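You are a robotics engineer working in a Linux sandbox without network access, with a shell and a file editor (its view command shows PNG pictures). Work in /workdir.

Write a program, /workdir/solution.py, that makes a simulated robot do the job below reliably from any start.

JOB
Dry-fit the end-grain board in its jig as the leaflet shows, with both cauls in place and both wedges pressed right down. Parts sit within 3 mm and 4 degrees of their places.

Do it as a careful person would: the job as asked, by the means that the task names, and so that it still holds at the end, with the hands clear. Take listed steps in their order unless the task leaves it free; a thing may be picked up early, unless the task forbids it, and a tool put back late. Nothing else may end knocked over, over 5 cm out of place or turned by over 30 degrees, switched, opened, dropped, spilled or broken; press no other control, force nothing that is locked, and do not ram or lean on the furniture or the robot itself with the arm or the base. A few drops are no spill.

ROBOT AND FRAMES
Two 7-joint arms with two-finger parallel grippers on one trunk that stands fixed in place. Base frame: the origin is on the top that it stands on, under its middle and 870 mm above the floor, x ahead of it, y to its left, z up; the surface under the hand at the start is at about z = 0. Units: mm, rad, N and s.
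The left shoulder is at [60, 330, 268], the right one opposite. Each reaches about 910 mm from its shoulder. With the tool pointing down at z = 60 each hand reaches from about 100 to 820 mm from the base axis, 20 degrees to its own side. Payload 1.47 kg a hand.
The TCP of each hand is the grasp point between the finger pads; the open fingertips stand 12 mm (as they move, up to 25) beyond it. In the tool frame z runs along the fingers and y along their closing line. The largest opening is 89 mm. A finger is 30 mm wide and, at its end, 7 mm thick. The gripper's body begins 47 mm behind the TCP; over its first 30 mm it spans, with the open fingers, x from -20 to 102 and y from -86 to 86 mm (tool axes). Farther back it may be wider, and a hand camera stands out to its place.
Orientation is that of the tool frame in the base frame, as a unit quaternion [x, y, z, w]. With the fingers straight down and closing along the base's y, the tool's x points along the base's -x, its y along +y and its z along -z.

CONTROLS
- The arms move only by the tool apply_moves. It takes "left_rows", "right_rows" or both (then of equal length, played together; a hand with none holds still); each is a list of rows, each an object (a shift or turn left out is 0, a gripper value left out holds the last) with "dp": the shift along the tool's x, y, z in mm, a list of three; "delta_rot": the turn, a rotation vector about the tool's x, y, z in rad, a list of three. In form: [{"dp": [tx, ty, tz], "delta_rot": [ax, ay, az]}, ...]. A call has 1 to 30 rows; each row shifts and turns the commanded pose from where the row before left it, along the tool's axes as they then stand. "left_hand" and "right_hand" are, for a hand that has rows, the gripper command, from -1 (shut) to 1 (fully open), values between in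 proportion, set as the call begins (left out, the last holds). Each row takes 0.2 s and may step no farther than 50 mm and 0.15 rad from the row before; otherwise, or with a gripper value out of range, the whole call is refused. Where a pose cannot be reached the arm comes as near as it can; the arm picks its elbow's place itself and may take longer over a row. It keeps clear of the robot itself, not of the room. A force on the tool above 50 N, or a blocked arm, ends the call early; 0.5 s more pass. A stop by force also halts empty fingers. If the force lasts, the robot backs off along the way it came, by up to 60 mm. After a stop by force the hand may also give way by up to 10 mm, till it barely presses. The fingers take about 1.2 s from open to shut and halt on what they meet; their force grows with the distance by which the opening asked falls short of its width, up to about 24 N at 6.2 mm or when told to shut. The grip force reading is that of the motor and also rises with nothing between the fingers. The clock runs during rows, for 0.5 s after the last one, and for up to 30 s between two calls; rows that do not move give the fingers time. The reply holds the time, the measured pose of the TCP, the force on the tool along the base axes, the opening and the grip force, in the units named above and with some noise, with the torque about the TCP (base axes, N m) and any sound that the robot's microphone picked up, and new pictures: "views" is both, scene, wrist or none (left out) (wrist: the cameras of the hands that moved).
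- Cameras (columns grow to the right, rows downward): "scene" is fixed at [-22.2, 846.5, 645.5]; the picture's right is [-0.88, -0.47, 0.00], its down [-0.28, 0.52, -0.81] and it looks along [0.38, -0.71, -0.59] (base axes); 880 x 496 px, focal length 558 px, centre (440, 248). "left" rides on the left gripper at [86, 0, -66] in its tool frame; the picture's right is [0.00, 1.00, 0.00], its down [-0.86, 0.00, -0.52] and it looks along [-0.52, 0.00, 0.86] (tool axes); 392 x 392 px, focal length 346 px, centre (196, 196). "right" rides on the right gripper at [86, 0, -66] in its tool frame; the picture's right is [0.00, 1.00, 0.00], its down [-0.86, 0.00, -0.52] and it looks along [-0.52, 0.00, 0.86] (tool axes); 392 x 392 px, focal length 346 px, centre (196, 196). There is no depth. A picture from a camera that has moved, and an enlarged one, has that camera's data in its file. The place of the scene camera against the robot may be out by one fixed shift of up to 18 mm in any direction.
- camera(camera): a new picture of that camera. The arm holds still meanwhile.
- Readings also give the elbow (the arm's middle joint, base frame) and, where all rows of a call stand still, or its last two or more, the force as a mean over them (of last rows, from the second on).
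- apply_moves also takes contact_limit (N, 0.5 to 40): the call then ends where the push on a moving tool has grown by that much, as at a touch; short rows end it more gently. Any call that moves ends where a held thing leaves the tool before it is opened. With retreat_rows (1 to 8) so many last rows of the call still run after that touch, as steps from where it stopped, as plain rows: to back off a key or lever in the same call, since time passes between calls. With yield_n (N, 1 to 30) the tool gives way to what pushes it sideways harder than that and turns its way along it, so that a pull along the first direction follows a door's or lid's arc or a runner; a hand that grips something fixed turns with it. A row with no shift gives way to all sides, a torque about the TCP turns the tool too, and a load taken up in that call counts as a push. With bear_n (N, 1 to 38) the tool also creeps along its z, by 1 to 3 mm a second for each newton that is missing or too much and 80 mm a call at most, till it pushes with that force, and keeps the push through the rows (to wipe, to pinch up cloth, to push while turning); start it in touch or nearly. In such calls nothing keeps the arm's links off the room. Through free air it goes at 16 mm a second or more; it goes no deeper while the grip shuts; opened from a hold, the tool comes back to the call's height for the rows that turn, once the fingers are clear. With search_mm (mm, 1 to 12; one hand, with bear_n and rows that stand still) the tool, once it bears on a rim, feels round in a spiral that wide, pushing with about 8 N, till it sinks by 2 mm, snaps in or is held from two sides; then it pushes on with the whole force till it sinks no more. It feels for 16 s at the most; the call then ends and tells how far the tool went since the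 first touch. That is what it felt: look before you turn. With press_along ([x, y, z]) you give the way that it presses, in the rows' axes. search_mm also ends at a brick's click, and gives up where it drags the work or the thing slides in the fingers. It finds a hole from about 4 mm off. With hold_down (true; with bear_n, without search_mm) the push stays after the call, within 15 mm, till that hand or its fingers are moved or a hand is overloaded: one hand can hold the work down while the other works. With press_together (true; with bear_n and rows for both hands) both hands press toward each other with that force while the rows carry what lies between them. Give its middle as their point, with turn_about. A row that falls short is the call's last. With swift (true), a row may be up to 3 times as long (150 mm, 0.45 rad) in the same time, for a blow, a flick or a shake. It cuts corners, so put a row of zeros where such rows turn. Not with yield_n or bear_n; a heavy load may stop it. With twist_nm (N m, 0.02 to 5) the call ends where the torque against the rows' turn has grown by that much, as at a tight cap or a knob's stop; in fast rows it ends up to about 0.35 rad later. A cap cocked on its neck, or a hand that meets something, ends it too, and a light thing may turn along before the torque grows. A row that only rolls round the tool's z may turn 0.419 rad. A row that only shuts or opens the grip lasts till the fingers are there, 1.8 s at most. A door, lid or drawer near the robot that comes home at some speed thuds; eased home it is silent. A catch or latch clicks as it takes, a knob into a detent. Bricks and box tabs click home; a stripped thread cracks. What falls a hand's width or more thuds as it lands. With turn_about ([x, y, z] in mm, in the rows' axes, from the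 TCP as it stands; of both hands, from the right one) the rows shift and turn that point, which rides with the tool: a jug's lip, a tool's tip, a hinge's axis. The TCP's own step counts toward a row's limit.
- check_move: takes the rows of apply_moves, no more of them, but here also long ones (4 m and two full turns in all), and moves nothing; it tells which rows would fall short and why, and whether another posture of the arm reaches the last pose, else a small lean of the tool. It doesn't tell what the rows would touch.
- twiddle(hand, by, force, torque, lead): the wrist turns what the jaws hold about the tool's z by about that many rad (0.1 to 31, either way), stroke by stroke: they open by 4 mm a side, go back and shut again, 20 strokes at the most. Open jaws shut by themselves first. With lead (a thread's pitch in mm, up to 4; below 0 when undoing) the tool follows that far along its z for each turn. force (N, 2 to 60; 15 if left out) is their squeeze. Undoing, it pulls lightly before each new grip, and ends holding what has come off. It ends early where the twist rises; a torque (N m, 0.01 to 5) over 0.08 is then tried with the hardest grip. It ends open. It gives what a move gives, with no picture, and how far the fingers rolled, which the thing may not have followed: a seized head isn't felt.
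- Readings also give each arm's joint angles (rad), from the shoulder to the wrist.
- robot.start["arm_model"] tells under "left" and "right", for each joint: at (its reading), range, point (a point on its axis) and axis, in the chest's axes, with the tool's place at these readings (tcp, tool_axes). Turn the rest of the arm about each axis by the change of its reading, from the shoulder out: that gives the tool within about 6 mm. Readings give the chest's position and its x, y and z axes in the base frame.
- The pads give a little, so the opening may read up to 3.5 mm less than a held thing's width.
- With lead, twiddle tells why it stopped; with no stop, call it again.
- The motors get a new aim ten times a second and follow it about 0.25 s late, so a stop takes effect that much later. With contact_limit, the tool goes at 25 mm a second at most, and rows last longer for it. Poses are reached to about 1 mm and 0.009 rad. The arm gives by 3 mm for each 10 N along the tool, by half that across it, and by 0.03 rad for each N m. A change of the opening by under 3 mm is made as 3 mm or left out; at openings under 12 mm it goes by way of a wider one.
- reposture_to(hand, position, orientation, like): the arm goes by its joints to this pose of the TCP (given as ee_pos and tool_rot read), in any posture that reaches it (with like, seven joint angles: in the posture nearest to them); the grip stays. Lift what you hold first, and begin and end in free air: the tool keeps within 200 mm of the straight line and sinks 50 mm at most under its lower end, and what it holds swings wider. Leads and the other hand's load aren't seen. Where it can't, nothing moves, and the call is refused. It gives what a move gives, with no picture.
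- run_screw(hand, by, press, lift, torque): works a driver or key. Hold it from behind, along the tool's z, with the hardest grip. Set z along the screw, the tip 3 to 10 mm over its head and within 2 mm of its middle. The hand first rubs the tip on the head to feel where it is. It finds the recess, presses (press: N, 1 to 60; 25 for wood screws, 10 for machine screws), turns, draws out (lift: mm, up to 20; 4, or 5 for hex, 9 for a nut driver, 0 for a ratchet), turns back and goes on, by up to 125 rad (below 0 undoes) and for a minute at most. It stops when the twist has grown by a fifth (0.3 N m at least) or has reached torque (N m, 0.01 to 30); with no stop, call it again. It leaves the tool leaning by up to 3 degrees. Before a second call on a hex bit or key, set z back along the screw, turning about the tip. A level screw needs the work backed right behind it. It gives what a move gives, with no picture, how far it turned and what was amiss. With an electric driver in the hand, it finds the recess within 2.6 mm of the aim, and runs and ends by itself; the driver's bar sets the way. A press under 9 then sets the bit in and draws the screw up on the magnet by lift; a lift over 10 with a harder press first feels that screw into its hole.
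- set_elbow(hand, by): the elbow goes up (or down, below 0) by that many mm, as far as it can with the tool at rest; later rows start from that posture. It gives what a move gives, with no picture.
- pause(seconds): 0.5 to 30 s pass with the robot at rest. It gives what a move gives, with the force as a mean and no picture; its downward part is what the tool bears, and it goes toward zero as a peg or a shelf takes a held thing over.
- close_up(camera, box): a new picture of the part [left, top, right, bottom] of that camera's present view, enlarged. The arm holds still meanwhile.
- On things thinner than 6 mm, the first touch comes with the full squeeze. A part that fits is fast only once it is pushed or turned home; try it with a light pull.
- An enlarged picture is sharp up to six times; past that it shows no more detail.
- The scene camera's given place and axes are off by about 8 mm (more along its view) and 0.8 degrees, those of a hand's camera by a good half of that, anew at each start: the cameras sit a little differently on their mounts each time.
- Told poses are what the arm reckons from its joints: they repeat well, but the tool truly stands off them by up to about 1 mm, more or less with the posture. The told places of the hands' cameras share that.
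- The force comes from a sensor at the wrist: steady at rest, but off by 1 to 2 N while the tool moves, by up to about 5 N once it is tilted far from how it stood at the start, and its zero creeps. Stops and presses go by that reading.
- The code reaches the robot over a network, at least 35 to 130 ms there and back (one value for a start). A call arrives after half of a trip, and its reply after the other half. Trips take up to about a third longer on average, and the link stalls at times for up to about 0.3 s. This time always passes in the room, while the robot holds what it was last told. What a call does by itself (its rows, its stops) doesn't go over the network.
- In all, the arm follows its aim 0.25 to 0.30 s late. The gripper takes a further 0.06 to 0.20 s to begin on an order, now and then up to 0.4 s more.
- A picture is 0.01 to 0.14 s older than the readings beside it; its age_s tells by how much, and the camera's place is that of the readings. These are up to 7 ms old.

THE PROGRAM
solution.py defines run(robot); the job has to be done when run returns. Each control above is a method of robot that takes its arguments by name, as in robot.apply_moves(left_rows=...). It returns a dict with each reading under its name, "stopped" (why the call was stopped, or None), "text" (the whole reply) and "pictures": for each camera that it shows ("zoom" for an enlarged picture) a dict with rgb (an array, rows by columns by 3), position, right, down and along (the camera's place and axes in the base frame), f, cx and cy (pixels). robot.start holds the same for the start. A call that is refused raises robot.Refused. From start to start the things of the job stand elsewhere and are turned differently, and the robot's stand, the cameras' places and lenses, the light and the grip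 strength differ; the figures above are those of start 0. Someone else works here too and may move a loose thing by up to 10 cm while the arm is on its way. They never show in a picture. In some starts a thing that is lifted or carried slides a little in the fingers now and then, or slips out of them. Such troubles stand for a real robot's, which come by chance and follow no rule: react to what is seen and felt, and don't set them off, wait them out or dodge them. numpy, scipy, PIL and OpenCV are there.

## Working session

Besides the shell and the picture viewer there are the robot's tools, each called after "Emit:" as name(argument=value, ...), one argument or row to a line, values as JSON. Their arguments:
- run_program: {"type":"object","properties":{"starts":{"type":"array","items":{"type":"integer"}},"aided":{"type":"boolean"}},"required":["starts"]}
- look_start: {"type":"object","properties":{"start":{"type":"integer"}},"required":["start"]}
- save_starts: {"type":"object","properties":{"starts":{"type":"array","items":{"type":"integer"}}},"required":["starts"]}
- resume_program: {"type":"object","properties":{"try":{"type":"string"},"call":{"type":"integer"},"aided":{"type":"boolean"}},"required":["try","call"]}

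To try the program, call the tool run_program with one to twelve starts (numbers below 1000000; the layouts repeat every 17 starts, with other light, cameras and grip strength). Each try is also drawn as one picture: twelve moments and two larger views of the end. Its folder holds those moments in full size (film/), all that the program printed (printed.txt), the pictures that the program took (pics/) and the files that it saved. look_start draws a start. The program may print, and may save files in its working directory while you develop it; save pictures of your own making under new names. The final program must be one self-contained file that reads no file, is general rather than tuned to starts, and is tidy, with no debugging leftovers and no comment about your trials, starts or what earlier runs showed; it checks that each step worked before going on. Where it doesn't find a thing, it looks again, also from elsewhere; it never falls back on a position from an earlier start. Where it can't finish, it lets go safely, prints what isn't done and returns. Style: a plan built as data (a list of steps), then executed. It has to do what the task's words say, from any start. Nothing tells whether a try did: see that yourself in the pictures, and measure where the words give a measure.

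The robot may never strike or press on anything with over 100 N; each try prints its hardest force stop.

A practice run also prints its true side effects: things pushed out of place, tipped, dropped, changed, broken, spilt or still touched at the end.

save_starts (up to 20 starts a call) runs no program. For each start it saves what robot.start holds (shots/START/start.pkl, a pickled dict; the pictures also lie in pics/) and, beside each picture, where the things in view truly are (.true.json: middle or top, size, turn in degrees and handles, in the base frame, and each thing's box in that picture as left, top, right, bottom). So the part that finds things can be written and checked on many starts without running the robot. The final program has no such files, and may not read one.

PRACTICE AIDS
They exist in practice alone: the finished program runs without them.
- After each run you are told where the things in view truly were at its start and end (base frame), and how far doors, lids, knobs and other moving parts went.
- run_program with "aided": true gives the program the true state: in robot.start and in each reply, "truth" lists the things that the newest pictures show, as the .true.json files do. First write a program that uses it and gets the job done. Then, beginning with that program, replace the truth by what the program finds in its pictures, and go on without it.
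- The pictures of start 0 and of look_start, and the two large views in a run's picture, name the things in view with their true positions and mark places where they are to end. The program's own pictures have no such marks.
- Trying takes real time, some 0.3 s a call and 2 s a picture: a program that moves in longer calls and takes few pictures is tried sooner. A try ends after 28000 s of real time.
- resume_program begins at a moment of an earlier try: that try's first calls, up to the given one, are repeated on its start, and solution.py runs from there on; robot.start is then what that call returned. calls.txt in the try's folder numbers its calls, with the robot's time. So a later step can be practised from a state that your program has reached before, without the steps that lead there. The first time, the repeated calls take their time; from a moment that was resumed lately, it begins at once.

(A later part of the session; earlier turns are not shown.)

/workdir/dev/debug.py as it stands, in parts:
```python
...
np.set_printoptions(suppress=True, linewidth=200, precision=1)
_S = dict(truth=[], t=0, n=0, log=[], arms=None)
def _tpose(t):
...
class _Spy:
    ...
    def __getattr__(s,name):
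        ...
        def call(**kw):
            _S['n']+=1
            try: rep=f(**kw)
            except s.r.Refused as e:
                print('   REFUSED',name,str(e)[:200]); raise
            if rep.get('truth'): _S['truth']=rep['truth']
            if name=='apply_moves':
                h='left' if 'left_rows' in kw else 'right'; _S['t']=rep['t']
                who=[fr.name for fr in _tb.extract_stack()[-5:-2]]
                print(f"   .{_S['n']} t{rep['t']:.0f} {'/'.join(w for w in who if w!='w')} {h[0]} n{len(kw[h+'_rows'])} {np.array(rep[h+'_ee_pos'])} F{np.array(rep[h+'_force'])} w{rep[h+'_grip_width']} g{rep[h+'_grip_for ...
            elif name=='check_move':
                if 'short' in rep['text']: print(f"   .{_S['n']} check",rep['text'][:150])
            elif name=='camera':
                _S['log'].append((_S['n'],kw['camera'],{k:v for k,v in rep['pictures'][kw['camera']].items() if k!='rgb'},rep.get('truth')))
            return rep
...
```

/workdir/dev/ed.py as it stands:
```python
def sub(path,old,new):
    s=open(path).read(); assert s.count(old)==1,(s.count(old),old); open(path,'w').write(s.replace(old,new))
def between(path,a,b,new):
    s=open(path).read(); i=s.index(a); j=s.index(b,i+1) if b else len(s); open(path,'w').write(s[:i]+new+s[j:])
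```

Emit:
run_program(
  starts=[0,1,2,3,4,5],
  aided=true,
)

```text
start 0: the program ran to its end; ended at 319 s after 209 calls; force stops 0; side effects: none; picture: runs/009_start0/film.png
truly, at the start (base frame, mm): purpleheart end-grain block middle [427.0, 372.0, 23.0], turned 92.0 degrees; walnut end-grain block middle [428.0, 468.0, 23.0], turned 111.0 degrees; purpleheart end-grain block middle [270.0, -117.0, 23.0], turned -49.0 degrees; walnut end-grain block middle [346.0, 430.0, 23.0], turned -97.0 degrees; maple end-grain block middle [279.0, 457.0, 23.0], turned -97.0 degrees; cherry end-grain block middle [266.0, 355.0, 23.0], turned -97.0 degrees; padauk end-grain block middle [212.0, 483.0, 23.0], turned -97.0 degrees; maple end-grain block middle [189.0, 413.0, 23.0], turned -154.0 degrees; walnut end-grain block middle [398.0, 283.0, 23.0], turned -97.0 degrees; purpleheart end-grain block middle [256.0, 270.0, 23.0], turned -97.0 degrees; walnut end-grain block middle [329.0, 291.0, 23.0], turned -97.0 degrees; taped caul middle [370.0, -255.0, 22.0], turned -90.0 degrees; clamping wedge middle [296.0, -215.0, 32.0], turned 1.0 degrees; taped caul middle [426.0, -279.0, 22.0], turned -90.0 degrees; clamping wedge middle [317.0, -341.0, 32.0], turned 124.0 degrees; leaflet middle [572.0, 100.0, 133.0], turned -90.0 degrees
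truly, at the end (base frame, mm): purpleheart end-grain block middle [399.0, 140.0, 34.0], turned 0.0 degrees; walnut end-grain block middle [428.0, 468.0, 23.0], turned 111.0 degrees; purpleheart end-grain block middle [270.0, -117.0, 23.0], turned -49.0 degrees; walnut end-grain block middle [399.0, 68.0, 34.0], turned 90.0 degrees; maple end-grain block middle [363.0, 86.0, 34.0], turned 90.0 degrees; cherry end-grain block middle [309.0, 104.0, 34.0], turned -180.0 degrees; padauk end-grain block middle [212.0, 483.0, 23.0], turned -97.0 degrees; cherry end-grain block middle [210.0, -235.0, 23.0], turned -90.0 degrees; maple end-grain block middle [189.0, 413.0, 23.0], turned -154.0 degrees; walnut end-grain block middle [398.0, 283.0, 23.0], turned -97.0 degrees; purpleheart end-grain block middle [399.0, -4.0, 34.0], turned -90.0 degrees; walnut end-grain block middle [327.0, 140.0, 34.0], turned 0.0 degrees; purpleheart end-grain block middle [247.0, -348.0, 23.0], turned 136.0 degrees; taped caul middle [370.0, -255.0, 22.0], turned -90.0 degrees; clamping wedge middle [296.0, -215.0, 32.0], turned 1.0 degrees; taped caul middle [426.0, -279.0, 22.0], turned -90.0 degrees
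ose now l {"left joints allow a turn about the tool's z of": [3.665, -2.967], 'stopped in row 19 (left hand)': "the force on the tool changed by as much as was asked; the commanded pose now lies on the row's line, as far along as the tool got"}
   .195 t303 do_step/put_block/feel l n11 [308.8  83.9  56.6] F[-3.4  1.   1. ] w35.9 g23.9 j7 0.698  {"left joints allow a turn about the tool's z of": [3.665, -2.967]}
   .196 t304 put_block/let_go/set_fingers l n1 [310.6  83.9  56.8] F[-0.4  0.4  0.1] w41.0 g0.1 j7 0.698  {"left joints allow a turn about the tool's z of": [3.665, -2.967]}
   .197 t305 put_block/let_go/go l n4 [310.2  83.6  81.5] F[-0.1  0.7  0.5] w41.0 g0.0 j7 0.616  {"left joints allow a turn about the tool's z of": [3.665, -2.967]}
   .199 t306 push/travel/go l n2 [310.3  83.6 102.6] F[-0.2  0.4  0.4] w41.0 g0.0 j7 0.576  {"left joints allow a turn about the tool's z of": [3.84, -2.967]}
   .200 t307 push/travel/go l n3 [309.   55.8  77.4] F[-0.2  0.7  0.3] w0.0 g15.0 j7 0.747  {"left joints allow a turn about the tool's z of": [3.84, -2.967]}
   .201 t308 settle_block/push/set_fingers l n1 [308.9  55.9  77.4] F[-0.3  0.6  0.4] w0.0 g15.0 j7 0.745  {"left joints allow a turn about the tool's z of": [3.84, -2.967]}
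   .202 t310 settle_block/push/feel l n4 [307.9  55.   64.6] F[-0.5  0.7  0.5] w0.0 g14.9 j7 0.82  {"left joints allow a turn about the tool's z of": [3.84, -2.967]}
   .203 t313 settle_block/push/feel l n12 [308.5  80.5  66. ] F[-1.1 -3.   0.6] w0.0 g14.9 j7 0.667  {"left joints allow a turn about the tool's z of": [3.665, -2.967]}
   .204 t314 settle_block/push/go l n2 [309.1  79.1  65.7] F[-0.5  0.3  0.3] w0.0 g14.8 j7 0.681  {"left joints allow a turn about the tool's z of": [3.665, -2.967]}
   .206 t315 inspect/travel/go l n2 [307.8  78.4 103.7] F[-0.5  0.1  0.5] w0.0 g15.0 j7 0.583  {"left joints allow a turn about the tool's z of": [3.84, -2.967]}
   .207 t316 inspect/travel/go l n3 [308.8 105.  118.8] F[-0.4  0.4  0.5] w72.5 g0.0 j7 0.487  {"left joints allow a turn about the tool's z of": [3.84, -3.142]}
  @208 inspect: cher [311.2 104.3  34. ] y0.0 t0 s0.97 | true [309.0, 104.0, 34.0] y-180.0 t0 err [2.2 0.3 0. ]
  jig [417.4 157.5  20. ]
STEP 6 padauk call 208 t316
  plan cpu 0.0 None
no move for Step(kind='padauk', down=90, across=90, yaw=0.0)
   .209 t319 run/travel/go l n12 [329.7 500.3 300.7] F[-0.6  0.4  0.4] w88.9 g0.0 j7 -0.456  {"left joints allow a turn about the tool's z of": [3.84, -5.061]}
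END t 319.1 calls 209

start 1: the program ran to its end; ended at 522 s after 346 calls; force stops 0; side effects: none; picture: runs/009_start1/film.png
truly, at the start (base frame, mm): purpleheart end-grain block middle [180.0, 74.0, 23.0], turned 25.0 degrees; walnut end-grain block middle [440.0, 335.0, 23.0], turned 15.0 degrees; purpleheart end-grain block middle [179.0, -266.0, 23.0], turned -166.0 degrees; walnut end-grain block middle [350.0, 275.0, 23.0], turned -90.0 degrees; maple end-grain block middle [280.0, 293.0, 23.0], turned -90.0 degrees; cherry end-grain block middle [280.0, 190.0, 23.0], turned -90.0 degrees; padauk end-grain block middle [433.0, 258.0, 23.0], turned -45.0 degrees; cherry end-grain block middle [207.0, -395.0, 23.0], turned -127.0 degrees; maple end-grain block middle [211.0, 150.0, 23.0], turned 121.0 degrees; walnut end-grain block middle [397.0, 189.0, 23.0], turned 1.0 degrees; purpleheart end-grain block middle [280.0, 105.0, 23.0], turned -90.0 degrees; walnut end-grain block middle [193.0, 261.0, 23.0], turned -139.0 degrees; purpleheart end-grain block middle [211.0, -468.0, 23.0], turned -87.0 degrees; taped caul middle [368.0, -394.0, 22.0], turned -87.0 degrees; clamping wedge middle [308.0, -301.0, 32.0], turned -114.0 degrees; taped caul middle [423.0, -391.0, 22.0], turned -87.0 degrees
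truly, at the end (base frame, mm): purpleheart end-grain block middle [399.0, -154.0, 34.0], turned 0.0 degrees; walnut end-grain block middle [327.0, -10.0, 34.0], turned 0.0 degrees; purpleheart end-grain block middle [179.0, -266.0, 23.0], turned -166.0 degrees; walnut end-grain block middle [399.0, -82.0, 34.0], turned -90.0 degrees; maple end-grain block middle [291.0, -100.0, 34.0], turned 90.0 degrees; cherry end-grain block middle [309.0, -46.0, 34.0], turned 0.0 degrees; padauk end-grain block middle [327.0, -82.0, 34.0], turned 180.0 degrees; cherry end-grain block middle [345.0, -118.0, 34.0], turned 180.0 degrees; maple end-grain block middle [363.0, -64.0, 34.0], turned 90.0 degrees; walnut end-grain block middle [327.0, -174.0, 34.0], turned -180.0 degrees; purpleheart end-grain block middle [399.0, -10.0, 34.0], turned -90.0 degrees; walnut end-grain block middle [193.0, 261.0, 23.0], turned -139.0 degrees; purpleheart end-grain block middle [211.0, -468.0, 23.0], turned -87.0 degrees; taped caul middle [368.0, -394.0, 22.0], turned -87.0 degrees; clamping wedge middle [308.0, -301.0, 32.0], turned -114.0 degrees; taped caul middle [423.0, -391.0, 22.0], turned -87.0 degrees
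9
      purp [ 179.  -266.6   21.3] y-166.1 t9 s0.90 | true [179.0, -266.0, 23.0] y-166.0 t0 err [-0.  -0.6 -1.7]
      wedg [ 307.9 -302.7   32. ] y154.5 t0 s0.85 | true [308.0, -301.0, 32.0] y-114.0 t0 err [-0.1 -1.7  0. ]
there is no room to push the walnut
   .320 t484 views_of/travel/go l n18 [ 372.9 -195.   212.1] F[-0.5 -1.   1. ] w88.4 g0.0 j7 -0.674  {"left joints allow a turn about the tool's z of": [2.443, -4.189]}
   .323 t487 views_of/travel/go l n10 [ 378.2 -161.4  213.1] F[-0.3 -1.   0.6] w88.4 g0.0 j7 0.459  {"left joints allow a turn about the tool's z of": [3.84, -2.967]}
   .326 t490 views_of/travel/go l n10 [ 410.4 -170.8  211.6] F[ 0.5 -1.5  0.6] w88.4 g0.1 j7 1.464  {"left joints allow a turn about the tool's z of": [4.712, -1.745]}
  @327 scan [ 385.4 -172.8  212.4] 290 cpu 1.9
      wedg [ 307.9 -302.7   32. ] y154.5 t0 s0.85 | true [308.0, -301.0, 32.0] y-114.0 t0 err [-0.1 -1.7  0. ]
there is no room to push the walnut
   .329 t496 views_of/travel/go l n18 [ 398.3 -193.2  212.1] F[-0.4 -0.9  0.5] w88.4 g0.1 j7 -0.691  {"left joints allow a turn about the tool's z of": [2.443, -4.189]}
   .332 t499 views_of/travel/go l n11 [ 403.5 -159.6  213.1] F[ 0.  -0.9  1. ] w88.4 g0.1 j7 0.478  {"left joints allow a turn about the tool's z of": [3.84, -2.967]}
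   .335 t502 views_of/travel/go l n10 [ 434.4 -167.5  212.3] F[-0.2 -1.4  0.7] w88.4 g0.0 j7 1.464  {"left joints allow a turn about the tool's z of": [4.712, -1.745]}
  @336 scan [ 410.4 -170.8  211.6] 290 cpu 2.3
      wedg [ 307.9 -302.7   32. ] y154.5 t0 s0.85 | true [308.0, -301.0, 32.0] y-114.0 t0 err [-0.1 -1.7  0. ]
there is no room to push the walnut
   .338 t509 views_of/travel/go l n18 [ 423.7 -190.1  211.4] F[-0.6 -0.9  0.5] w88.4 g0.0 j7 -0.7  {"left joints allow a turn about the tool's z of": [2.443, -4.189]}
   .341 t512 views_of/travel/go l n10 [ 426.4 -157.   213.5] F[-0.2 -1.   0.8] w88.4 g0.1 j7 0.478  {"left joints allow a turn about the tool's z of": [3.665, -2.967]}
   .344 t515 views_of/travel/go l n10 [ 459.2 -163.3  212. ] F[ 0.  -1.   0.9] w88.4 g0.0 j7 1.452  {"left joints allow a turn about the tool's z of": [4.712, -1.745]}
  @345 scan [ 434.4 -167.5  212.3] 290 cpu 2.5
      wedg [ 307.9 -302.7   32. ] y154.5 t0 s0.85 | true [308.0, -301.0, 32.0] y-114.0 t0 err [-0.1 -1.7  0. ]
   .346 t522 run/travel/go l n18 [330.5 501.2 298.1] F[-0.1 -0.9  0.3] w88.4 g0.0 j7 -0.496  {"left joints allow a turn about the tool's z of": [3.84, -5.061]}
END t 522.3 calls 346

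start 2: the program ran to its end; ended at 153 s after 92 calls; force stops 0; side effects: none; picture: runs/009_start2/film.png
truly, at the start (base frame, mm): purpleheart end-grain block middle [206.0, 199.0, 23.0], turned -155.0 degrees; walnut end-grain block middle [418.0, 314.0, 23.0], turned -94.0 degrees; purpleheart end-grain block middle [247.0, -221.0, 23.0], turned 61.0 degrees; walnut end-grain block middle [348.0, 318.0, 23.0], turned -94.0 degrees; maple end-grain block middle [273.0, 377.0, 23.0], turned 90.0 degrees; cherry end-grain block middle [273.0, 238.0, 23.0], turned -94.0 degrees; padauk end-grain block middle [211.0, 363.0, 23.0], turned -94.0 degrees; cherry end-grain block middle [230.0, -313.0, 23.0], turned -67.0 degrees; maple end-grain block middle [193.0, 283.0, 23.0], turned -95.0 degrees; walnut end-grain block middle [409.0, 174.0, 23.0], turned -94.0 degrees; purpleheart end-grain block middle [278.0, 128.0, 23.0], turned 44.0 degrees; walnut end-grain block middle [339.0, 179.0, 23.0], turned -94.0 degrees; purpleheart end-grain block middle [214.0, -408.0, 23.0], turned 98.0 degrees; taped caul middle [369.0, -319.0, 22.0], turned -94.0 degrees; clamping wedge middle [291.0, -280.0, 32.0], turned 177.0 degrees; taped caul middle [423.0, -347.0, 22.0], turned -93.0 degrees
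truly, at the end (base frame, mm): purpleheart end-grain block middle [206.0, 199.0, 23.0], turned -155.0 degrees; walnut end-grain block middle [418.0, 314.0, 23.0], turned -94.0 degrees; purpleheart end-grain block middle [247.0, -221.0, 23.0], turned 61.0 degrees; walnut end-grain block middle [348.0, 318.0, 23.0], turned -94.0 degrees; maple end-grain block middle [273.0, 377.0, 23.0], turned 90.0 degrees; cherry end-grain block middle [273.0, 238.0, 23.0], turned -94.0 degrees; padauk end-grain block middle [211.0, 363.0, 23.0], turned -94.0 degrees; cherry end-grain block middle [230.0, -313.0, 23.0], turned -67.0 degrees; maple end-grain block middle [193.0, 283.0, 23.0], turned -95.0 degrees; walnut end-grain block middle [409.0, 174.0, 23.0], turned -94.0 degrees; purpleheart end-grain block middle [399.0, 40.0, 34.0], turned 90.0 degrees; walnut end-grain block middle [399.0, -33.0, 34.0], turned -90.0 degrees; purpleheart end-grain block middle [214.0, -408.0, 23.0], turned 98.0 degrees; taped caul middle [369.0, -319.0, 22.0], turned -94.0 degrees; clamping wedge middle [291.0, -280.0, 32.0], turned 177.0 degrees; taped caul middle [423.0, -347.0, 22.0], turned -93.0 degrees
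, tilt': [0.019, 1.066]}
   .79 t136 put_block/let_go/set_fingers l n1 [377.5 -30.5  56.8] F[ 0.  -0.4 -0.3] w40.8 g0.1 j7 -0.777  {"left joints allow a turn about the tool's z of": [2.443, -4.363], 'head pan, tilt': [0.019, 1.066]}
   .80 t138 put_block/let_go/go l n3 [377.8 -30.8  81.4] F[-0.2 -0.1 -0.2] w40.8 g0.0 j7 -0.764  {"left joints allow a turn about the tool's z of": [2.443, -4.363], 'head pan, tilt': [0.019, 1.066]}
   .82 t139 push/travel/go l n2 [377.6 -30.3  89.3] F[-0.1  0.4 -0.2] w40.8 g0.1 j7 -0.759  {"left joints allow a turn about the tool's z of": [2.443, -4.363], 'head pan, tilt': [0.019, 1.066]}
   .83 t140 push/travel/go l n3 [349.4 -32.6  77. ] F[-0.2  0.1 -0.3] w0.0 g16.9 j7 -0.716  {"left joints allow a turn about the tool's z of": [2.443, -4.363], 'head pan, tilt': [0.019, 1.066]}
   .84 t141 settle_block/push/set_fingers l n1 [349.6 -32.8  77.3] F[ 0.   0.3 -0.3] w0.0 g16.9 j7 -0.716  {"left joints allow a turn about the tool's z of": [2.443, -4.363], 'head pan, tilt': [0.019, 1.066]}
   .85 t142 settle_block/push/feel l n4 [349.1 -31.9  65.3] F[ 0.1  0.  -0.4] w0.0 g17.3 j7 -0.714  {"left joints allow a turn about the tool's z of": [2.443, -4.363], 'head pan, tilt': [0.019, 1.066]}
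   .86 t145 settle_block/push/feel l n12 [374.8 -31.7  65. ] F[-2.7  0.3  0.5] w0.0 g16.5 j7 -0.785  {"left joints allow a turn about the tool's z of": [2.443, -4.363], 'head pan, tilt': [0.019, 1.066]}
   .87 t146 settle_block/push/go l n2 [372.9 -32.   65.1] F[ 0.1  0.  -0.4] w0.0 g16.6 j7 -0.78  {"left joints allow a turn about the tool's z of": [2.443, -4.363], 'head pan, tilt': [0.019, 1.066]}
   .89 t148 inspect/travel/go l n2 [372.2 -31.   90.3] F[ 0.1 -0.1 -0.4] w0.0 g16.7 j7 -0.766  {"left joints allow a turn about the tool's z of": [2.443, -4.363], 'head pan, tilt': [0.019, 1.066]}
   .90 t149 inspect/travel/go l n3 [399.  -32.7 118.5] F[-0.2 -0.1 -0.5] w73.6 g0.0 j7 -0.792  {"left joints allow a turn about the tool's z of": [2.269, -4.538], 'head pan, tilt': [0.019, 1.066]}
  @91 inspect: waln [398.7 -30.9  34.1] y90.2 t0 s0.76 | true [399.0, -33.0, 34.0] y-90.0 t0 err [-0.3  2.1  0.1]
  jig [416.4  58.1  20.1]
STEP 2 purpleheart call 91 t149
  plan cpu 0.0 None
no move for Step(kind='purpleheart', down=18, across=162, yaw=0.0)
   .92 t153 run/travel/go l n15 [328.5 499.2 302.7] F[-0.1  0.  -0.4] w88.8 g0.1 j7 -0.161  {"left joints allow a turn about the tool's z of": [3.84, -5.061], 'head pan, tilt': [0.019, 1.066]}
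END t 152.7 calls 92

start 3: the program ran to its end; ended at 502 s after 353 calls; force stops 0; side effects: none; picture: runs/009_start3/film.png
truly, at the start (base frame, mm): purpleheart end-grain block middle [185.0, 105.0, 23.0], turned 48.0 degrees; walnut end-grain block middle [442.0, 341.0, 23.0], turned 29.0 degrees; purpleheart end-grain block middle [224.0, -279.0, 23.0], turned 31.0 degrees; walnut end-grain block middle [422.0, 258.0, 23.0], turned 7.0 degrees; maple end-grain block middle [310.0, 271.0, 23.0], turned 155.0 degrees; cherry end-grain block middle [280.0, 190.0, 23.0], turned -90.0 degrees; padauk end-grain block middle [210.0, 247.0, 23.0], turned 127.0 degrees; cherry end-grain block middle [191.0, -419.0, 23.0], turned 129.0 degrees; maple end-grain block middle [203.0, 168.0, 23.0], turned 8.0 degrees; walnut end-grain block middle [420.0, 135.0, 23.0], turned -90.0 degrees; purpleheart end-grain block middle [280.0, 105.0, 23.0], turned -90.0 degrees; walnut end-grain block middle [350.0, 135.0, 23.0], turned -90.0 degrees; purpleheart end-grain block middle [416.0, -267.0, 23.0], turned 40.0 degrees; taped caul middle [363.0, -395.0, 22.0], turned -88.0 degrees; clamping wedge middle [302.0, -277.0, 32.0], turned -5.0 degrees; taped caul middle [417.0, -392.0, 22.0], turned -88.0 degrees
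truly, at the end (base frame, mm): purpleheart end-grain block middle [185.0, 105.0, 23.0], turned 48.0 degrees; walnut end-grain block middle [442.0, 341.0, 23.0], turned 29.0 degrees; purpleheart end-grain block middle [399.0, -154.0, 34.0], turned -90.0 degrees; walnut end-grain block middle [327.0, -10.0, 34.0], turned 0.0 degrees; maple end-grain block middle [363.0, -64.0, 34.0], turned 90.0 degrees; cherry end-grain block middle [309.0, -46.0, 34.0], turned 0.0 degrees; padauk end-grain block middle [327.0, -82.0, 34.0], turned 90.0 degrees; cherry end-grain block middle [345.0, -118.0, 34.0], turned 180.0 degrees; maple end-grain block middle [291.0, -100.0, 34.0], turned 90.0 degrees; walnut end-grain block middle [327.0, -173.0, 34.0], turned 0.0 degrees; purpleheart end-grain block middle [399.0, -10.0, 34.0], turned -90.0 degrees; walnut end-grain block middle [399.0, -82.0, 34.0], turned -90.0 degrees; purpleheart end-grain block middle [416.0, -267.0, 23.0], turned 40.0 degrees; taped caul middle [363.0, -395.0, 22.0], turned -88.0 degrees; clamping wedge middle [302.0, -277.0, 32.0], turned -5.0 degrees; taped caul middle [417.0, -392.0, 22.0], turned -88.0 degrees
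92.9  211.8] F[-0.2  0.4 -0.4] w88.9 g0.1 j7 -1.044  {"left joints allow a turn about the tool's z of": [2.443, -4.363]}
   .330 t468 views_of/travel/go l n10 [ 374.  -158.8  213.6] F[-0.5  0.4 -0.9] w88.9 g0.1 j7 0.079  {"left joints allow a turn about the tool's z of": [3.665, -2.967]}
   .333 t471 views_of/travel/go l n10 [ 407.5 -168.1  210.9] F[-0.4  0.6 -0.6] w88.9 g0.1 j7 1.262  {"left joints allow a turn about the tool's z of": [4.538, -1.92]}
  @334 scan [ 381.3 -169.9  212. ] 290 cpu 2.3
      wedg [ 302.7 -275.2   32. ] y-93.8 t0 s0.91 | true [302.0, -277.0, 32.0] y-5.0 t0 err [0.7 1.8 0. ]
      purp [ 416.7 -267.6   23. ] y41.7 t0 s0.82 | true [416.0, -267.0, 23.0] y40.0 t0 err [ 0.7 -0.6  0. ]
there is no room to push the walnut
   .336 t478 views_of/travel/go l n18 [ 395.9 -191.   212.6] F[-0.6  0.3 -0.6] w88.9 g0.1 j7 -1.005  {"left joints allow a turn about the tool's z of": [2.443, -4.363]}
   .339 t481 views_of/travel/go l n10 [ 400.7 -158.4  214. ] F[-0.1  0.6 -0.8] w88.9 g0.0 j7 0.084  {"left joints allow a turn about the tool's z of": [3.665, -3.142]}
   .342 t484 views_of/travel/go l n11 [ 433.  -164.2  211. ] F[-0.3  0.5 -0.7] w88.9 g0.1 j7 1.278  {"left joints allow a turn about the tool's z of": [4.538, -1.92]}
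  @343 scan [ 407.5 -168.1  210.9] 290 cpu 2.7
      wedg [ 302.7 -275.2   32. ] y-93.8 t0 s0.91 | true [302.0, -277.0, 32.0] y-5.0 t0 err [0.7 1.8 0. ]
      purp [ 416.8 -267.6   23. ] y43.0 t0 s0.83 | true [416.0, -267.0, 23.0] y40.0 t0 err [ 0.8 -0.6  0. ]
there is no room to push the walnut
   .345 t491 views_of/travel/go l n18 [ 421.5 -187.6  212. ] F[-0.1  0.6 -0.5] w88.9 g0.1 j7 -0.977  {"left joints allow a turn about the tool's z of": [2.443, -4.363]}
   .348 t493 views_of/travel/go l n10 [ 425.9 -153.5  213.9] F[-0.4  0.2 -0.9] w88.9 g0.0 j7 0.12  {"left joints allow a turn about the tool's z of": [3.665, -3.142]}
   .351 t496 views_of/travel/go l n11 [ 459.  -160.7  211.5] F[-0.2  0.6 -0.7] w88.9 g0.0 j7 1.267  {"left joints allow a turn about the tool's z of": [4.538, -1.92]}
  @352 scan [ 433.  -164.2  211. ] 290 cpu 1.6
      wedg [ 302.7 -275.2   32. ] y-93.8 t0 s0.91 | true [302.0, -277.0, 32.0] y-5.0 t0 err [0.7 1.8 0. ]
      purp [ 416.8 -267.6   23. ] y43.0 t0 s0.83 | true [416.0, -267.0, 23.0] y40.0 t0 err [ 0.8 -0.6  0. ]
   .353 t502 run/travel/go l n18 [330.1 500.3 302.4] F[-0.3  0.3 -0.8] w88.9 g0.0 j7 -0.183  {"left joints allow a turn about the tool's z of": [3.84, -5.061]}
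END t 502.2 calls 353

start 4: the program ran to its end; ended at 292 s after 198 calls; force stops 0; side effects: none; picture: runs/009_start4/film.png
truly, at the start (base frame, mm): purpleheart end-grain block middle [180.0, 185.0, 23.0], turned -135.0 degrees; walnut end-grain block middle [437.0, 392.0, 23.0], turned 115.0 degrees; purpleheart end-grain block middle [291.0, -226.0, 23.0], turned 36.0 degrees; walnut end-grain block middle [341.0, 366.0, 23.0], turned -93.0 degrees; maple end-grain block middle [272.0, 387.0, 23.0], turned -93.0 degrees; cherry end-grain block middle [267.0, 284.0, 23.0], turned -93.0 degrees; padauk end-grain block middle [195.0, 388.0, 23.0], turned 67.0 degrees; cherry end-grain block middle [177.0, -269.0, 23.0], turned 166.0 degrees; maple end-grain block middle [176.0, 276.0, 23.0], turned 163.0 degrees; walnut end-grain block middle [405.0, 223.0, 23.0], turned -93.0 degrees; purpleheart end-grain block middle [265.0, 212.0, 23.0], turned -118.0 degrees; walnut end-grain block middle [335.0, 226.0, 23.0], turned -93.0 degrees; purpleheart end-grain block middle [232.0, -406.0, 23.0], turned 73.0 degrees; taped caul middle [370.0, -355.0, 22.0], turned -90.0 degrees; clamping wedge middle [254.0, -296.0, 32.0], turned 9.0 degrees; taped caul middle [425.0, -355.0, 22.0], turned -90.0 degrees
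truly, at the end (base frame, mm): purpleheart end-grain block middle [180.0, 185.0, 23.0], turned -135.0 degrees; walnut end-grain block middle [437.0, 392.0, 23.0], turned 115.0 degrees; purpleheart end-grain block middle [399.0, -104.0, 34.0], turned 90.0 degrees; walnut end-grain block middle [341.0, 366.0, 23.0], turned -93.0 degrees; maple end-grain block middle [363.0, -14.0, 34.0], turned 90.0 degrees; cherry end-grain block middle [309.0, 4.0, 34.0], turned 0.0 degrees; padauk end-grain block middle [195.0, 388.0, 23.0], turned 67.0 degrees; cherry end-grain block middle [177.0, -269.0, 23.0], turned 166.0 degrees; maple end-grain block middle [176.0, 276.0, 23.0], turned 163.0 degrees; walnut end-grain block middle [327.0, 40.0, 34.0], turned 0.0 degrees; purpleheart end-grain block middle [399.0, 40.0, 34.0], turned 180.0 degrees; walnut end-grain block middle [399.0, -32.0, 34.0], turned -90.0 degrees; purpleheart end-grain block middle [232.0, -406.0, 23.0], turned 73.0 degrees; taped caul middle [370.0, -355.0, 22.0], turned -90.0 degrees; clamping wedge middle [254.0, -296.0, 32.0], turned 9.0 degrees; taped caul middle [425.0, -355.0, 22.0], turned -90.0 degrees
el l n11 [308.6 -16.2  57. ] F[-1.3 -0.2 -0.5] w36.0 g28.3 j7 1.082 stopped in row 11 (left hand): the force on the tool changed by as much as was asked; the commanded pose now l {"left joints allow a turn about the tool's z of": [4.712, -2.094], 'stopped in row 11 (left hand)': "the force on the tool changed by as much as was asked; the commanded pose now lies on the row's line, as far along as the tool got"}
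   .185 t276 put_block/let_go/set_fingers l n1 [308.7 -16.2  57.1] F[-0.4  0.  -0.1] w40.8 g0.0 j7 1.082  {"left joints allow a turn about the tool's z of": [4.712, -2.094]}
   .186 t278 put_block/let_go/go l n3 [308.1 -17.   81.3] F[-0.2  0.  -0.3] w40.8 g0.0 j7 1.03  {"left joints allow a turn about the tool's z of": [4.712, -2.094]}
   .188 t279 push/travel/go l n2 [308.4 -15.7  95.7] F[ 0.   0.  -0.2] w40.8 g0.1 j7 0.997  {"left joints allow a turn about the tool's z of": [4.712, -2.094]}
   .189 t280 push/travel/go l n3 [308.4 -46.1  77. ] F[-0.3  0.2 -0.2] w0.0 g17.7 j7 1.126  {"left joints allow a turn about the tool's z of": [4.712, -1.92]}
   .190 t281 settle_block/push/set_fingers l n1 [308.3 -46.   77.1] F[-0.2  0.1 -0.1] w0.0 g18.0 j7 1.126  {"left joints allow a turn about the tool's z of": [4.712, -1.92]}
   .191 t282 settle_block/push/feel l n4 [308.2 -45.4  65. ] F[-0.4  0.1 -0.1] w0.0 g17.9 j7 1.154  {"left joints allow a turn about the tool's z of": [4.712, -1.92]}
   .192 t285 settle_block/push/feel l n12 [308.4 -19.2  65.1] F[ 0.1 -1.2  0.5] w0.0 g17.8 j7 1.07  {"left joints allow a turn about the tool's z of": [4.712, -2.094]}
   .193 t286 settle_block/push/go l n2 [308.5 -21.4  64.8] F[-0.2  0.2  0.2] w0.0 g17.9 j7 1.077  {"left joints allow a turn about the tool's z of": [4.712, -2.094]}
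   .195 t287 inspect/travel/go l n2 [307.6 -21.8  96.2] F[-0.3  0.2 -0.2] w0.0 g17.5 j7 1.016  {"left joints allow a turn about the tool's z of": [4.712, -2.094]}
   .196 t288 inspect/travel/go l n3 [308.7   3.9 119.4] F[ 0.   0.1 -0.3] w71.5 g0.0 j7 0.899  {"left joints allow a turn about the tool's z of": [3.84, -2.094]}
  @197 inspect: cher [310.4   4.7  34. ] y-179.9 t0 s0.97 | true [309.0, 4.0, 34.0] y0.0 t0 err [ 1.4  0.7 -0. ]
  jig [417.   58.3  20. ]
STEP 6 padauk call 197 t288
  plan cpu 0.0 None
no move for Step(kind='padauk', down=90, across=90, yaw=0.0)
   .198 t292 run/travel/go l n14 [330.8 499.2 302.7] F[-0.3  0.  -0.2] w88.8 g0.0 j7 -0.34  {"left joints allow a turn about the tool's z of": [3.84, -5.061]}
END t 292.1 calls 198

start 5: the program ran to its end; ended at 289 s after 194 calls; force stops 0; side effects: none; picture: runs/009_start5/film.png
truly, at the start (base frame, mm): purpleheart end-grain block middle [181.0, 139.0, 23.0], turned -95.0 degrees; walnut end-grain block middle [406.0, 288.0, 23.0], turned -95.0 degrees; purpleheart end-grain block middle [281.0, -384.0, 23.0], turned -96.0 degrees; walnut end-grain block middle [347.0, 344.0, 23.0], turned -113.0 degrees; maple end-grain block middle [268.0, 319.0, 23.0], turned -95.0 degrees; cherry end-grain block middle [259.0, 217.0, 23.0], turned -95.0 degrees; padauk end-grain block middle [194.0, 314.0, 23.0], turned -159.0 degrees; cherry end-grain block middle [196.0, -373.0, 23.0], turned 142.0 degrees; maple end-grain block middle [190.0, 238.0, 23.0], turned -95.0 degrees; walnut end-grain block middle [393.0, 149.0, 23.0], turned -95.0 degrees; purpleheart end-grain block middle [256.0, 102.0, 23.0], turned -161.0 degrees; walnut end-grain block middle [323.0,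 155.0, 23.0], turned -95.0 degrees; purpleheart end-grain block middle [223.0, -458.0, 23.0], turned -78.0 degrees; taped caul middle [370.0, -405.0, 22.0], turned -90.0 degrees; clamping wedge middle [307.0, -277.0, 32.0], turned -53.0 degrees; taped caul middle [425.0, -405.0, 22.0], turned -90.0 degrees
truly, at the end (base frame, mm): purpleheart end-grain block middle [181.0, 139.0, 23.0], turned -95.0 degrees; purpleheart end-grain block middle [281.0, -384.0, 23.0], turned -96.0 degrees; walnut end-grain block middle [347.0, 344.0, 23.0], turned -113.0 degrees; maple end-grain block middle [363.0, -64.0, 34.0], turned 90.0 degrees; cherry end-grain block middle [309.0, -46.0, 34.0], turned 0.0 degrees; padauk end-grain block middle [194.0, 314.0, 23.0], turned -159.0 degrees; cherry end-grain block middle [196.0, -373.0, 23.0], turned 142.0 degrees; maple end-grain block middle [190.0, 238.0, 23.0], turned -95.0 degrees; walnut end-grain block middle [327.0, -10.0, 34.0], turned 0.0 degrees; purpleheart end-grain block middle [399.0, -10.0, 34.0], turned -90.0 degrees; walnut end-grain block middle [399.0, -82.0, 34.0], turned -90.0 degrees; purpleheart end-grain block middle [399.0, -154.0, 34.0], turned -90.0 degrees; taped caul middle [370.0, -405.0, 22.0], turned -90.0 degrees; clamping wedge middle [307.0, -277.0, 32.0], turned -53.0 degrees; taped caul middle [425.0, -405.0, 22.0], turned -90.0 degrees; clamping wedge middle [290.0, -455.0, 32.0], turned 180.0 degrees
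 [309.2 -66.1  56.8] F[-1.6 -0.5 -0.1] w35.8 g27.9 j7 1.115 stopped in row 11 (left hand): the force on the tool changed by as much as was asked; the commanded pose now l {"left joints allow a turn about the tool's z of": [4.712, -2.094], 'stopped in row 11 (left hand)': "the force on the tool changed by as much as was asked; the commanded pose now lies on the row's line, as far along as the tool got"}
   .181 t273 put_block/let_go/set_fingers l n1 [309.3 -66.1  56.8] F[-0.5 -0.5 -0.3] w40.6 g0.0 j7 1.115  {"left joints allow a turn about the tool's z of": [4.712, -2.094]}
   .182 t275 put_block/let_go/go l n4 [309.2 -66.5  80.9] F[-0.3 -0.3 -0.5] w40.6 g0.1 j7 1.093  {"left joints allow a turn about the tool's z of": [4.712, -2.094]}
   .184 t276 push/travel/go l n2 [308.9 -65.9  89.6] F[-0.3 -0.7 -0.2] w40.6 g0.1 j7 1.084  {"left joints allow a turn about the tool's z of": [4.712, -2.094]}
   .185 t277 push/travel/go l n3 [308.8 -95.4  76.3] F[-0.3 -0.4 -0.4] w0.0 g18.2 j7 1.148  {"left joints allow a turn about the tool's z of": [4.712, -2.094]}
   .186 t278 settle_block/push/set_fingers l n1 [308.9 -95.2  76.4] F[-0.2 -0.9 -0.5] w0.0 g18.5 j7 1.148  {"left joints allow a turn about the tool's z of": [4.712, -2.094]}
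   .187 t279 settle_block/push/feel l n4 [308.6 -96.2  65.4] F[-0.1 -0.5 -0.4] w0.0 g18.0 j7 1.169  {"left joints allow a turn about the tool's z of": [4.712, -2.094]}
   .188 t282 settle_block/push/feel l n12 [308.5 -69.7  66.4] F[-0.6 -3.8 -0.2] w0.0 g17.4 j7 1.122  {"left joints allow a turn about the tool's z of": [4.712, -2.094]}
   .189 t283 settle_block/push/go l n2 [309.3 -71.   65.6] F[-0.5 -0.6 -0.1] w0.0 g17.7 j7 1.119  {"left joints allow a turn about the tool's z of": [4.712, -2.094]}
   .191 t284 inspect/travel/go l n2 [309.  -71.   90.1] F[ 0.  -0.9 -0.5] w0.0 g17.8 j7 1.096  {"left joints allow a turn about the tool's z of": [4.712, -2.094]}
   .192 t285 inspect/travel/go l n3 [308.2 -46.4 118.6] F[ 0.  -0.3  0.1] w59.5 g0.1 j7 1.028  {"left joints allow a turn about the tool's z of": [4.712, -1.92]}
  @193 inspect: cher [310.8 -44.7  34. ] y-179.9 t0 s0.93 | true [309.0, -46.0, 34.0] y0.0 t0 err [ 1.8  1.3 -0. ]
  jig [417.6   8.2  20. ]
STEP 6 padauk call 193 t285
  plan cpu 0.0 None
no move for Step(kind='padauk', down=90, across=90, yaw=0.0)
   .194 t289 run/travel/go l n15 [330.5 499.4 300.7] F[-0.1 -0.4 -0.5] w89.0 g0.1 j7 -0.216  {"left joints allow a turn about the tool's z of": [3.84, -5.061]}
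END t 288.9 calls 194
```

```bash
cd /workdir
PYTHONPATH=dev python3 - <<'E'
from ed import *
sub('dev/debug.py','''_S = dict(truth''','''import builtins as _bi
_F=open('trace.txt','w')
def print(*a,**k):
    _bi.print(*a,file=_F,flush=True)
    if not str(a[0]).startswith((' ','STEP')): _bi.print(*[str(x)[:150] for x in a])
_S = dict(truth''')
sub('dev/debug.py',"k.startswith(('left_','right_','chest'))","k.startswith(('left','right','chest','stopped','head'))")
sub('dev/debug.py',"(rep['stopped'] or '')[:110]","(rep['stopped'] or '').split('; the comm')[0].replace('the force on the tool changed by as much as was asked','TOUCH').replace('stopped in ','')[:150]")
E
for s in 0 2 4 5; do echo == $s; grep -v '^   \.' runs/009_start$s/printed.txt | grep -v " t0 s0\.[6-9].*err\|jig\|STEP" | cut -c1-170 | head -16; done
```

```text
== 0
  @21 scan [ 310.5 -247.8   20. ] 450 cpu 6.3
      purp [ 248.  -348.8   19.5] y-132.2 t9 s0.89 | true [247.0, -348.0, 23.0] y136.0 t0 err [ 1.  -0.8 -3.5]
      waln [ 383.7 -461.    15.5] y179.3 t71 s0.52 | true [398.0, 283.0, 23.0] y-97.0 t0 err [ -14.3 -744.    -7.5]
      mapl [ 472.2 -436.3   46.7] y-177.0 t85 s0.51 | true [189.0, 413.0, 23.0] y-154.0 t0 err [ 283.2 -849.3   23.7]
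  @41 scan [309.3 351.3  20. ] 450 cpu 4.9
      pada [210.7 484.4  21.2] y-97.1 t9 s0.88 | true [212.0, 483.0, 23.0] y-97.0 t0 err [-1.3  1.4 -1.8]
  plan cpu 0.0 left purp [426.2 372.9  23. ] y1.7 t0 s0.92 grip [-0.   0.  22.4] w36/56 pick [91.7 -0.  -0. ] put [398.7 140.9  34. ] [ 0.1 -0.  -0. ]
  @50 carry: purp [388.  120.1  88.2] y-90.2 t3 s0.97 | true [391.0, 119.0, 91.0] y0.0 t0 err [-3.   1.1 -2.8]
  plan cpu 0.0 left waln [345.9 431.1  23. ] y83.4 t0 s0.95 grip [ 0.   0.  22.4] w36/56 pick [83.4  0.  -0. ] put [399.2  69.2  34. ] [-89.9   0.   -0. ]
  @75 carry: waln [376.2  61.4  89.4] y-90.3 t1 s0.94 | true [376.0, 59.0, 93.0] y90.0 t0 err [ 0.2  2.4 -3.6]
  plan cpu 0.0 left purp [255.7 270.9  23. ] y79.5 t0 s0.85 grip [ 0.   0.  22.4] w36/50 pick [-10.5   0.   -0. ] put [399.5  -3.7  34. ] [ 0.1  0.  -0. ]
  @100 carry: purp [388.9 -24.   82.4] y89.8 t4 s0.96 | true [391.0, -24.0, 86.0] y-90.0 t1 err [-2.1  0.  -3.6]
  plan cpu 0.0 left waln [328.8 292.2  23. ] y83.1 t0 s0.95 grip [-0.   0.  22.4] w36/56 pick [-96.9  -0.   -0. ] put [326.9 140.   34. ] [ 0.1 -0.  -0. ]
  plan cpu 0.0 left mapl [277.9 457.7  23. ] y83.7 t0 s0.95 grip [ 0.   0.  22.4] w36/56 pick [83.7  0.  -0. ] put [363.2  86.4  34. ] [-89.9   0.   -0. ]
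  plan cpu 0.0 left cher [265.8 355.4  23. ] y82.3 t0 s0.91 grip [ 0.   0.  22.4] w36/56 pick [82.3  0.  -0. ] put [308.3 104.3  34. ] [ 0.1  0.  -0. ]
stopped in row 10 (left hand): the held thing left the tool; the commanded pose is now the measured one
== 2
  @21 scan [ 309.  -348.9   19.9] 450 cpu 5.7
      purp [ 213.2 -408.7   21. ] y-172.2 t8 s0.92 | true [214.0, -408.0, 23.0] y98.0 t0 err [-0.8 -0.7 -2. ]
      purp [ 245.9 -221.    23.3] y-118.6 t8 s0.91 | true [247.0, -221.0, 23.0] y61.0 t0 err [-1.1 -0.   0.3]
      waln [ 384.9 -560.9   13.4] y-176.2 t72 s0.55 | true [409.0, 174.0, 23.0] y-94.0 t0 err [ -24.1 -734.9   -9.6]
      waln [ 257.3 -564.5    8.6] y-178.6 t75 s0.54 | true [339.0, 179.0, 23.0] y-94.0 t0 err [ -81.7 -743.5  -14.4]
  @41 scan [308.8 250.4  20.1] 450 cpu 5.7
      purp [204.  199.   19.7] y-152.0 t10 s0.91 | true [206.0, 199.0, 23.0] y-155.0 t0 err [-2.   0.  -3.3]
      pada [208.8 363.7  20.6] y-92.7 t11 s0.89 | true [211.0, 363.0, 23.0] y-94.0 t0 err [-2.2  0.7 -2.4]
  plan cpu 0.0 left purp [276.6 128.4  23. ] y46.8 t0 s0.81 grip [ 0.   0.  22.4] w36/44 pick [-43.2   0.   -0. ] put [398.2  40.   34.1] [ 0.  0. -0.]
  @50 carry: purp [388.   20.1  75.2] y89.9 t2 s0.86 | true [392.0, 20.0, 79.0] y90.0 t0 err [-4.   0.1 -3.8]
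  plan cpu 0.0 left waln [338.4 178.6  23. ] y85.5 t0 s0.91 grip [-0.   0.  22.4] w36/56 pick [-94.5  -0.   -0. ] put [397.6 -31.9  34.1] [-90.  -0.  -0.]
  plan cpu 0.0 None
no move for Step(kind='purpleheart', down=18, across=162, yaw=0.0)
END t 152.7 calls 92
== 4
  @21 scan [ 309.5 -350.1   19.9] 450 cpu 5.1
      mapl [ 482.6 -539.1   37.5] y-84.9 t83 s0.56 | true [176.0, 276.0, 23.0] y163.0 t0 err [ 306.6 -815.1   14.5]
      waln [ 255.2 -566.2    5.4] y-178.0 t76 s0.50 | true [335.0, 226.0, 23.0] y-93.0 t0 err [ -79.8 -792.2  -17.6]
  @41 scan [309.5 250.8  20. ] 450 cpu 5.8
      purp [178.6 184.5  20.3] y-134.6 t10 s0.95 | true [180.0, 185.0, 23.0] y-135.0 t0 err [-1.4 -0.5 -2.7]
      pada [193.2 387.2  22.1] y-112.7 t12 s0.86 | true [195.0, 388.0, 23.0] y67.0 t0 err [-1.8 -0.8 -0.9]
  plan cpu 0.0 left purp [265.  212.5  23. ] y57.8 t0 s0.85 grip [ 0.   0.  22.4] w36/50 pick [57.8  0.  -0. ] put [398.7  40.6  34. ] [ 0.2  0.  -0. ]
  @50 carry: purp [388.8  19.1  82.6] y-0.1 t3 s0.99 | true [392.0, 19.0, 86.0] y-180.0 t0 err [-3.2  0.1 -3.4]
  plan cpu 0.0 left waln [334.2 226.9  23. ] y87.4 t0 s0.93 grip [-0.   0.  22.4] w36/56 pick [-92.6  -0.   -0. ] put [399.3 -31.4  34. ] [-89.8  -0.   -0. ]
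  plan cpu 0.1 right purp [ 290.7 -227.1   23. ] y34.8 t0 s0.95 grip [ 0.   0.  25.4] w36/56 pick [-55.2   0.   -0. ] put [ 399.  -104.6   33.9] [ 0.  0. -0.]
  @105 carry: purp [ 388.9 -125.5   82.3] y90.1 t4 s0.98 | true [391.0, -125.0, 85.0] y90.0 t0 err [-2.1 -0.5 -2.7]
  plan cpu 0.0 left waln [404.1 223.8  23. ] y87.2 t0 s0.92 grip [-0.   0.  22.4] w36/56 pick [-92.8  -0.   -0. ] put [326.1  39.7  34. ] [ 0.2 -0.  -0. ]
  @131 carry: waln [317.4  18.6  81.5] y-179.8 t1 s0.97 | true [319.0, 19.0, 85.0] y0.0 t0 err [-1.6 -0.4 -3.5]
  plan cpu 0.0 left mapl [270.3 387.   23. ] y88.8 t0 s0.90 grip [ 0.   0.  22.4] w36/56 pick [88.8  0.  -0. ] put [363.5 -13.8  34. ] [-89.8   0.   -0. ]
  @156 carry: mapl [342.4 -21.7  83.3] y-90.1 t2 s0.77 | true [343.0, -24.0, 85.0] y90.0 t0 err [-0.6  2.3 -1.7]
  plan cpu 0.0 left cher [266.6 284.2  23. ] y88.4 t0 s0.88 grip [-0.   0.  22.4] w36/56 pick [-91.6  -0.   -0. ] put [308.1   3.9  34. ] [ 0.2 -0.  -0. ]
== 5
  @21 scan [ 309.4 -400.    20. ] 450 cpu 6.1
      waln [ 255.9 -615.7    6.7] y-178.5 t74 s0.64 | true [323.0, 155.0, 23.0] y-95.0 t0 err [ -67.1 -770.7  -16.3]
      waln [ 383.1 -614.1   23. ] y-178.1 t0 s0.53 | true [393.0, 149.0, 23.0] y-95.0 t0 err [  -9.9 -763.1    0. ]
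      mapl [ 452.  -582.6   18.4] y-85.7 t83 s0.51 | true [190.0, 238.0, 23.0] y-95.0 t0 err [ 262.  -820.6   -4.6]
  @41 scan [309.6 200.5  20. ] 450 cpu 5.0
      purp [180.6 138.5  21. ] y-95.1 t8 s0.93 | true [181.0, 139.0, 23.0] y-95.0 t0 err [-0.4 -0.5 -2. ]
      pada [192.6 314.5  20.1] y-158.7 t7 s0.90 | true [194.0, 314.0, 23.0] y-159.0 t0 err [-1.4  0.5 -2.9]
  plan cpu 0.0 left purp [256.  102.7  23. ] y20.3 t0 s0.90 grip [ 0.   0.  22.4] w36/44 pick [-69.7   0.   -0. ] put [399.2 -10.2  34. ] [-0.1  0.  -0. ]
  @50 carry: purp [388.6 -30.4  76. ] y89.8 t3 s0.98 | true [391.0, -30.0, 79.0] y-90.0 t0 err [-2.4 -0.4 -3. ]
  plan cpu 0.1 left waln [323.2 155.1  23. ] y84.2 t0 s0.95 grip [-0.   0.  22.4] w36/56 pick [-95.8  -0.   -0. ] put [399.2 -82.   34. ] [-90.1  -0.   -0. ]
  plan cpu 0.0 right purp [ 222.5 -458.6   23. ] y15.9 t0 s0.83 grip [ 0.   0.  22.4] w36/56 pick [15.9  0.  -0. ] put [ 399.  -154.3   34. ] [ 0.1  0.  -0. ]
  @101 carry: purp [ 388.6 -175.2   76.4] y0.1 t2 s0.99 | true [392.0, -175.0, 80.0] y-90.0 t0 err [-3.4 -0.2 -3.6]
  plan cpu 0.0 left waln [392.9 148.4  23. ] y84.3 t0 s0.94 grip [-0.   0.  22.4] w36/56 pick [-95.7  -0.   -0. ] put [327.6 -10.4  34. ] [-0.1 -0.  -0. ]
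  plan cpu 0.0 left mapl [268.6 318.7  23. ] y85.5 t0 s0.92 grip [ 0.   0.  22.4] w36/44 pick [85.5  0.  -0. ] put [363.9 -64.1  34. ] [-90.1   0.   -0. ]
  @152 carry: mapl [344.4 -70.6  78.1] y-90.2 t1 s0.94 | true [344.0, -72.0, 80.0] y90.0 t0 err [ 0.4  1.4 -1.9]
  plan cpu 0.0 left cher [258.8 216.6  23. ] y85.2 t0 s0.92 grip [-0.   0.  22.4] w36/56 pick [-94.8  -0.   -0. ] put [308.6 -46.2  34. ] [-0.1 -0.  -0. ]
```

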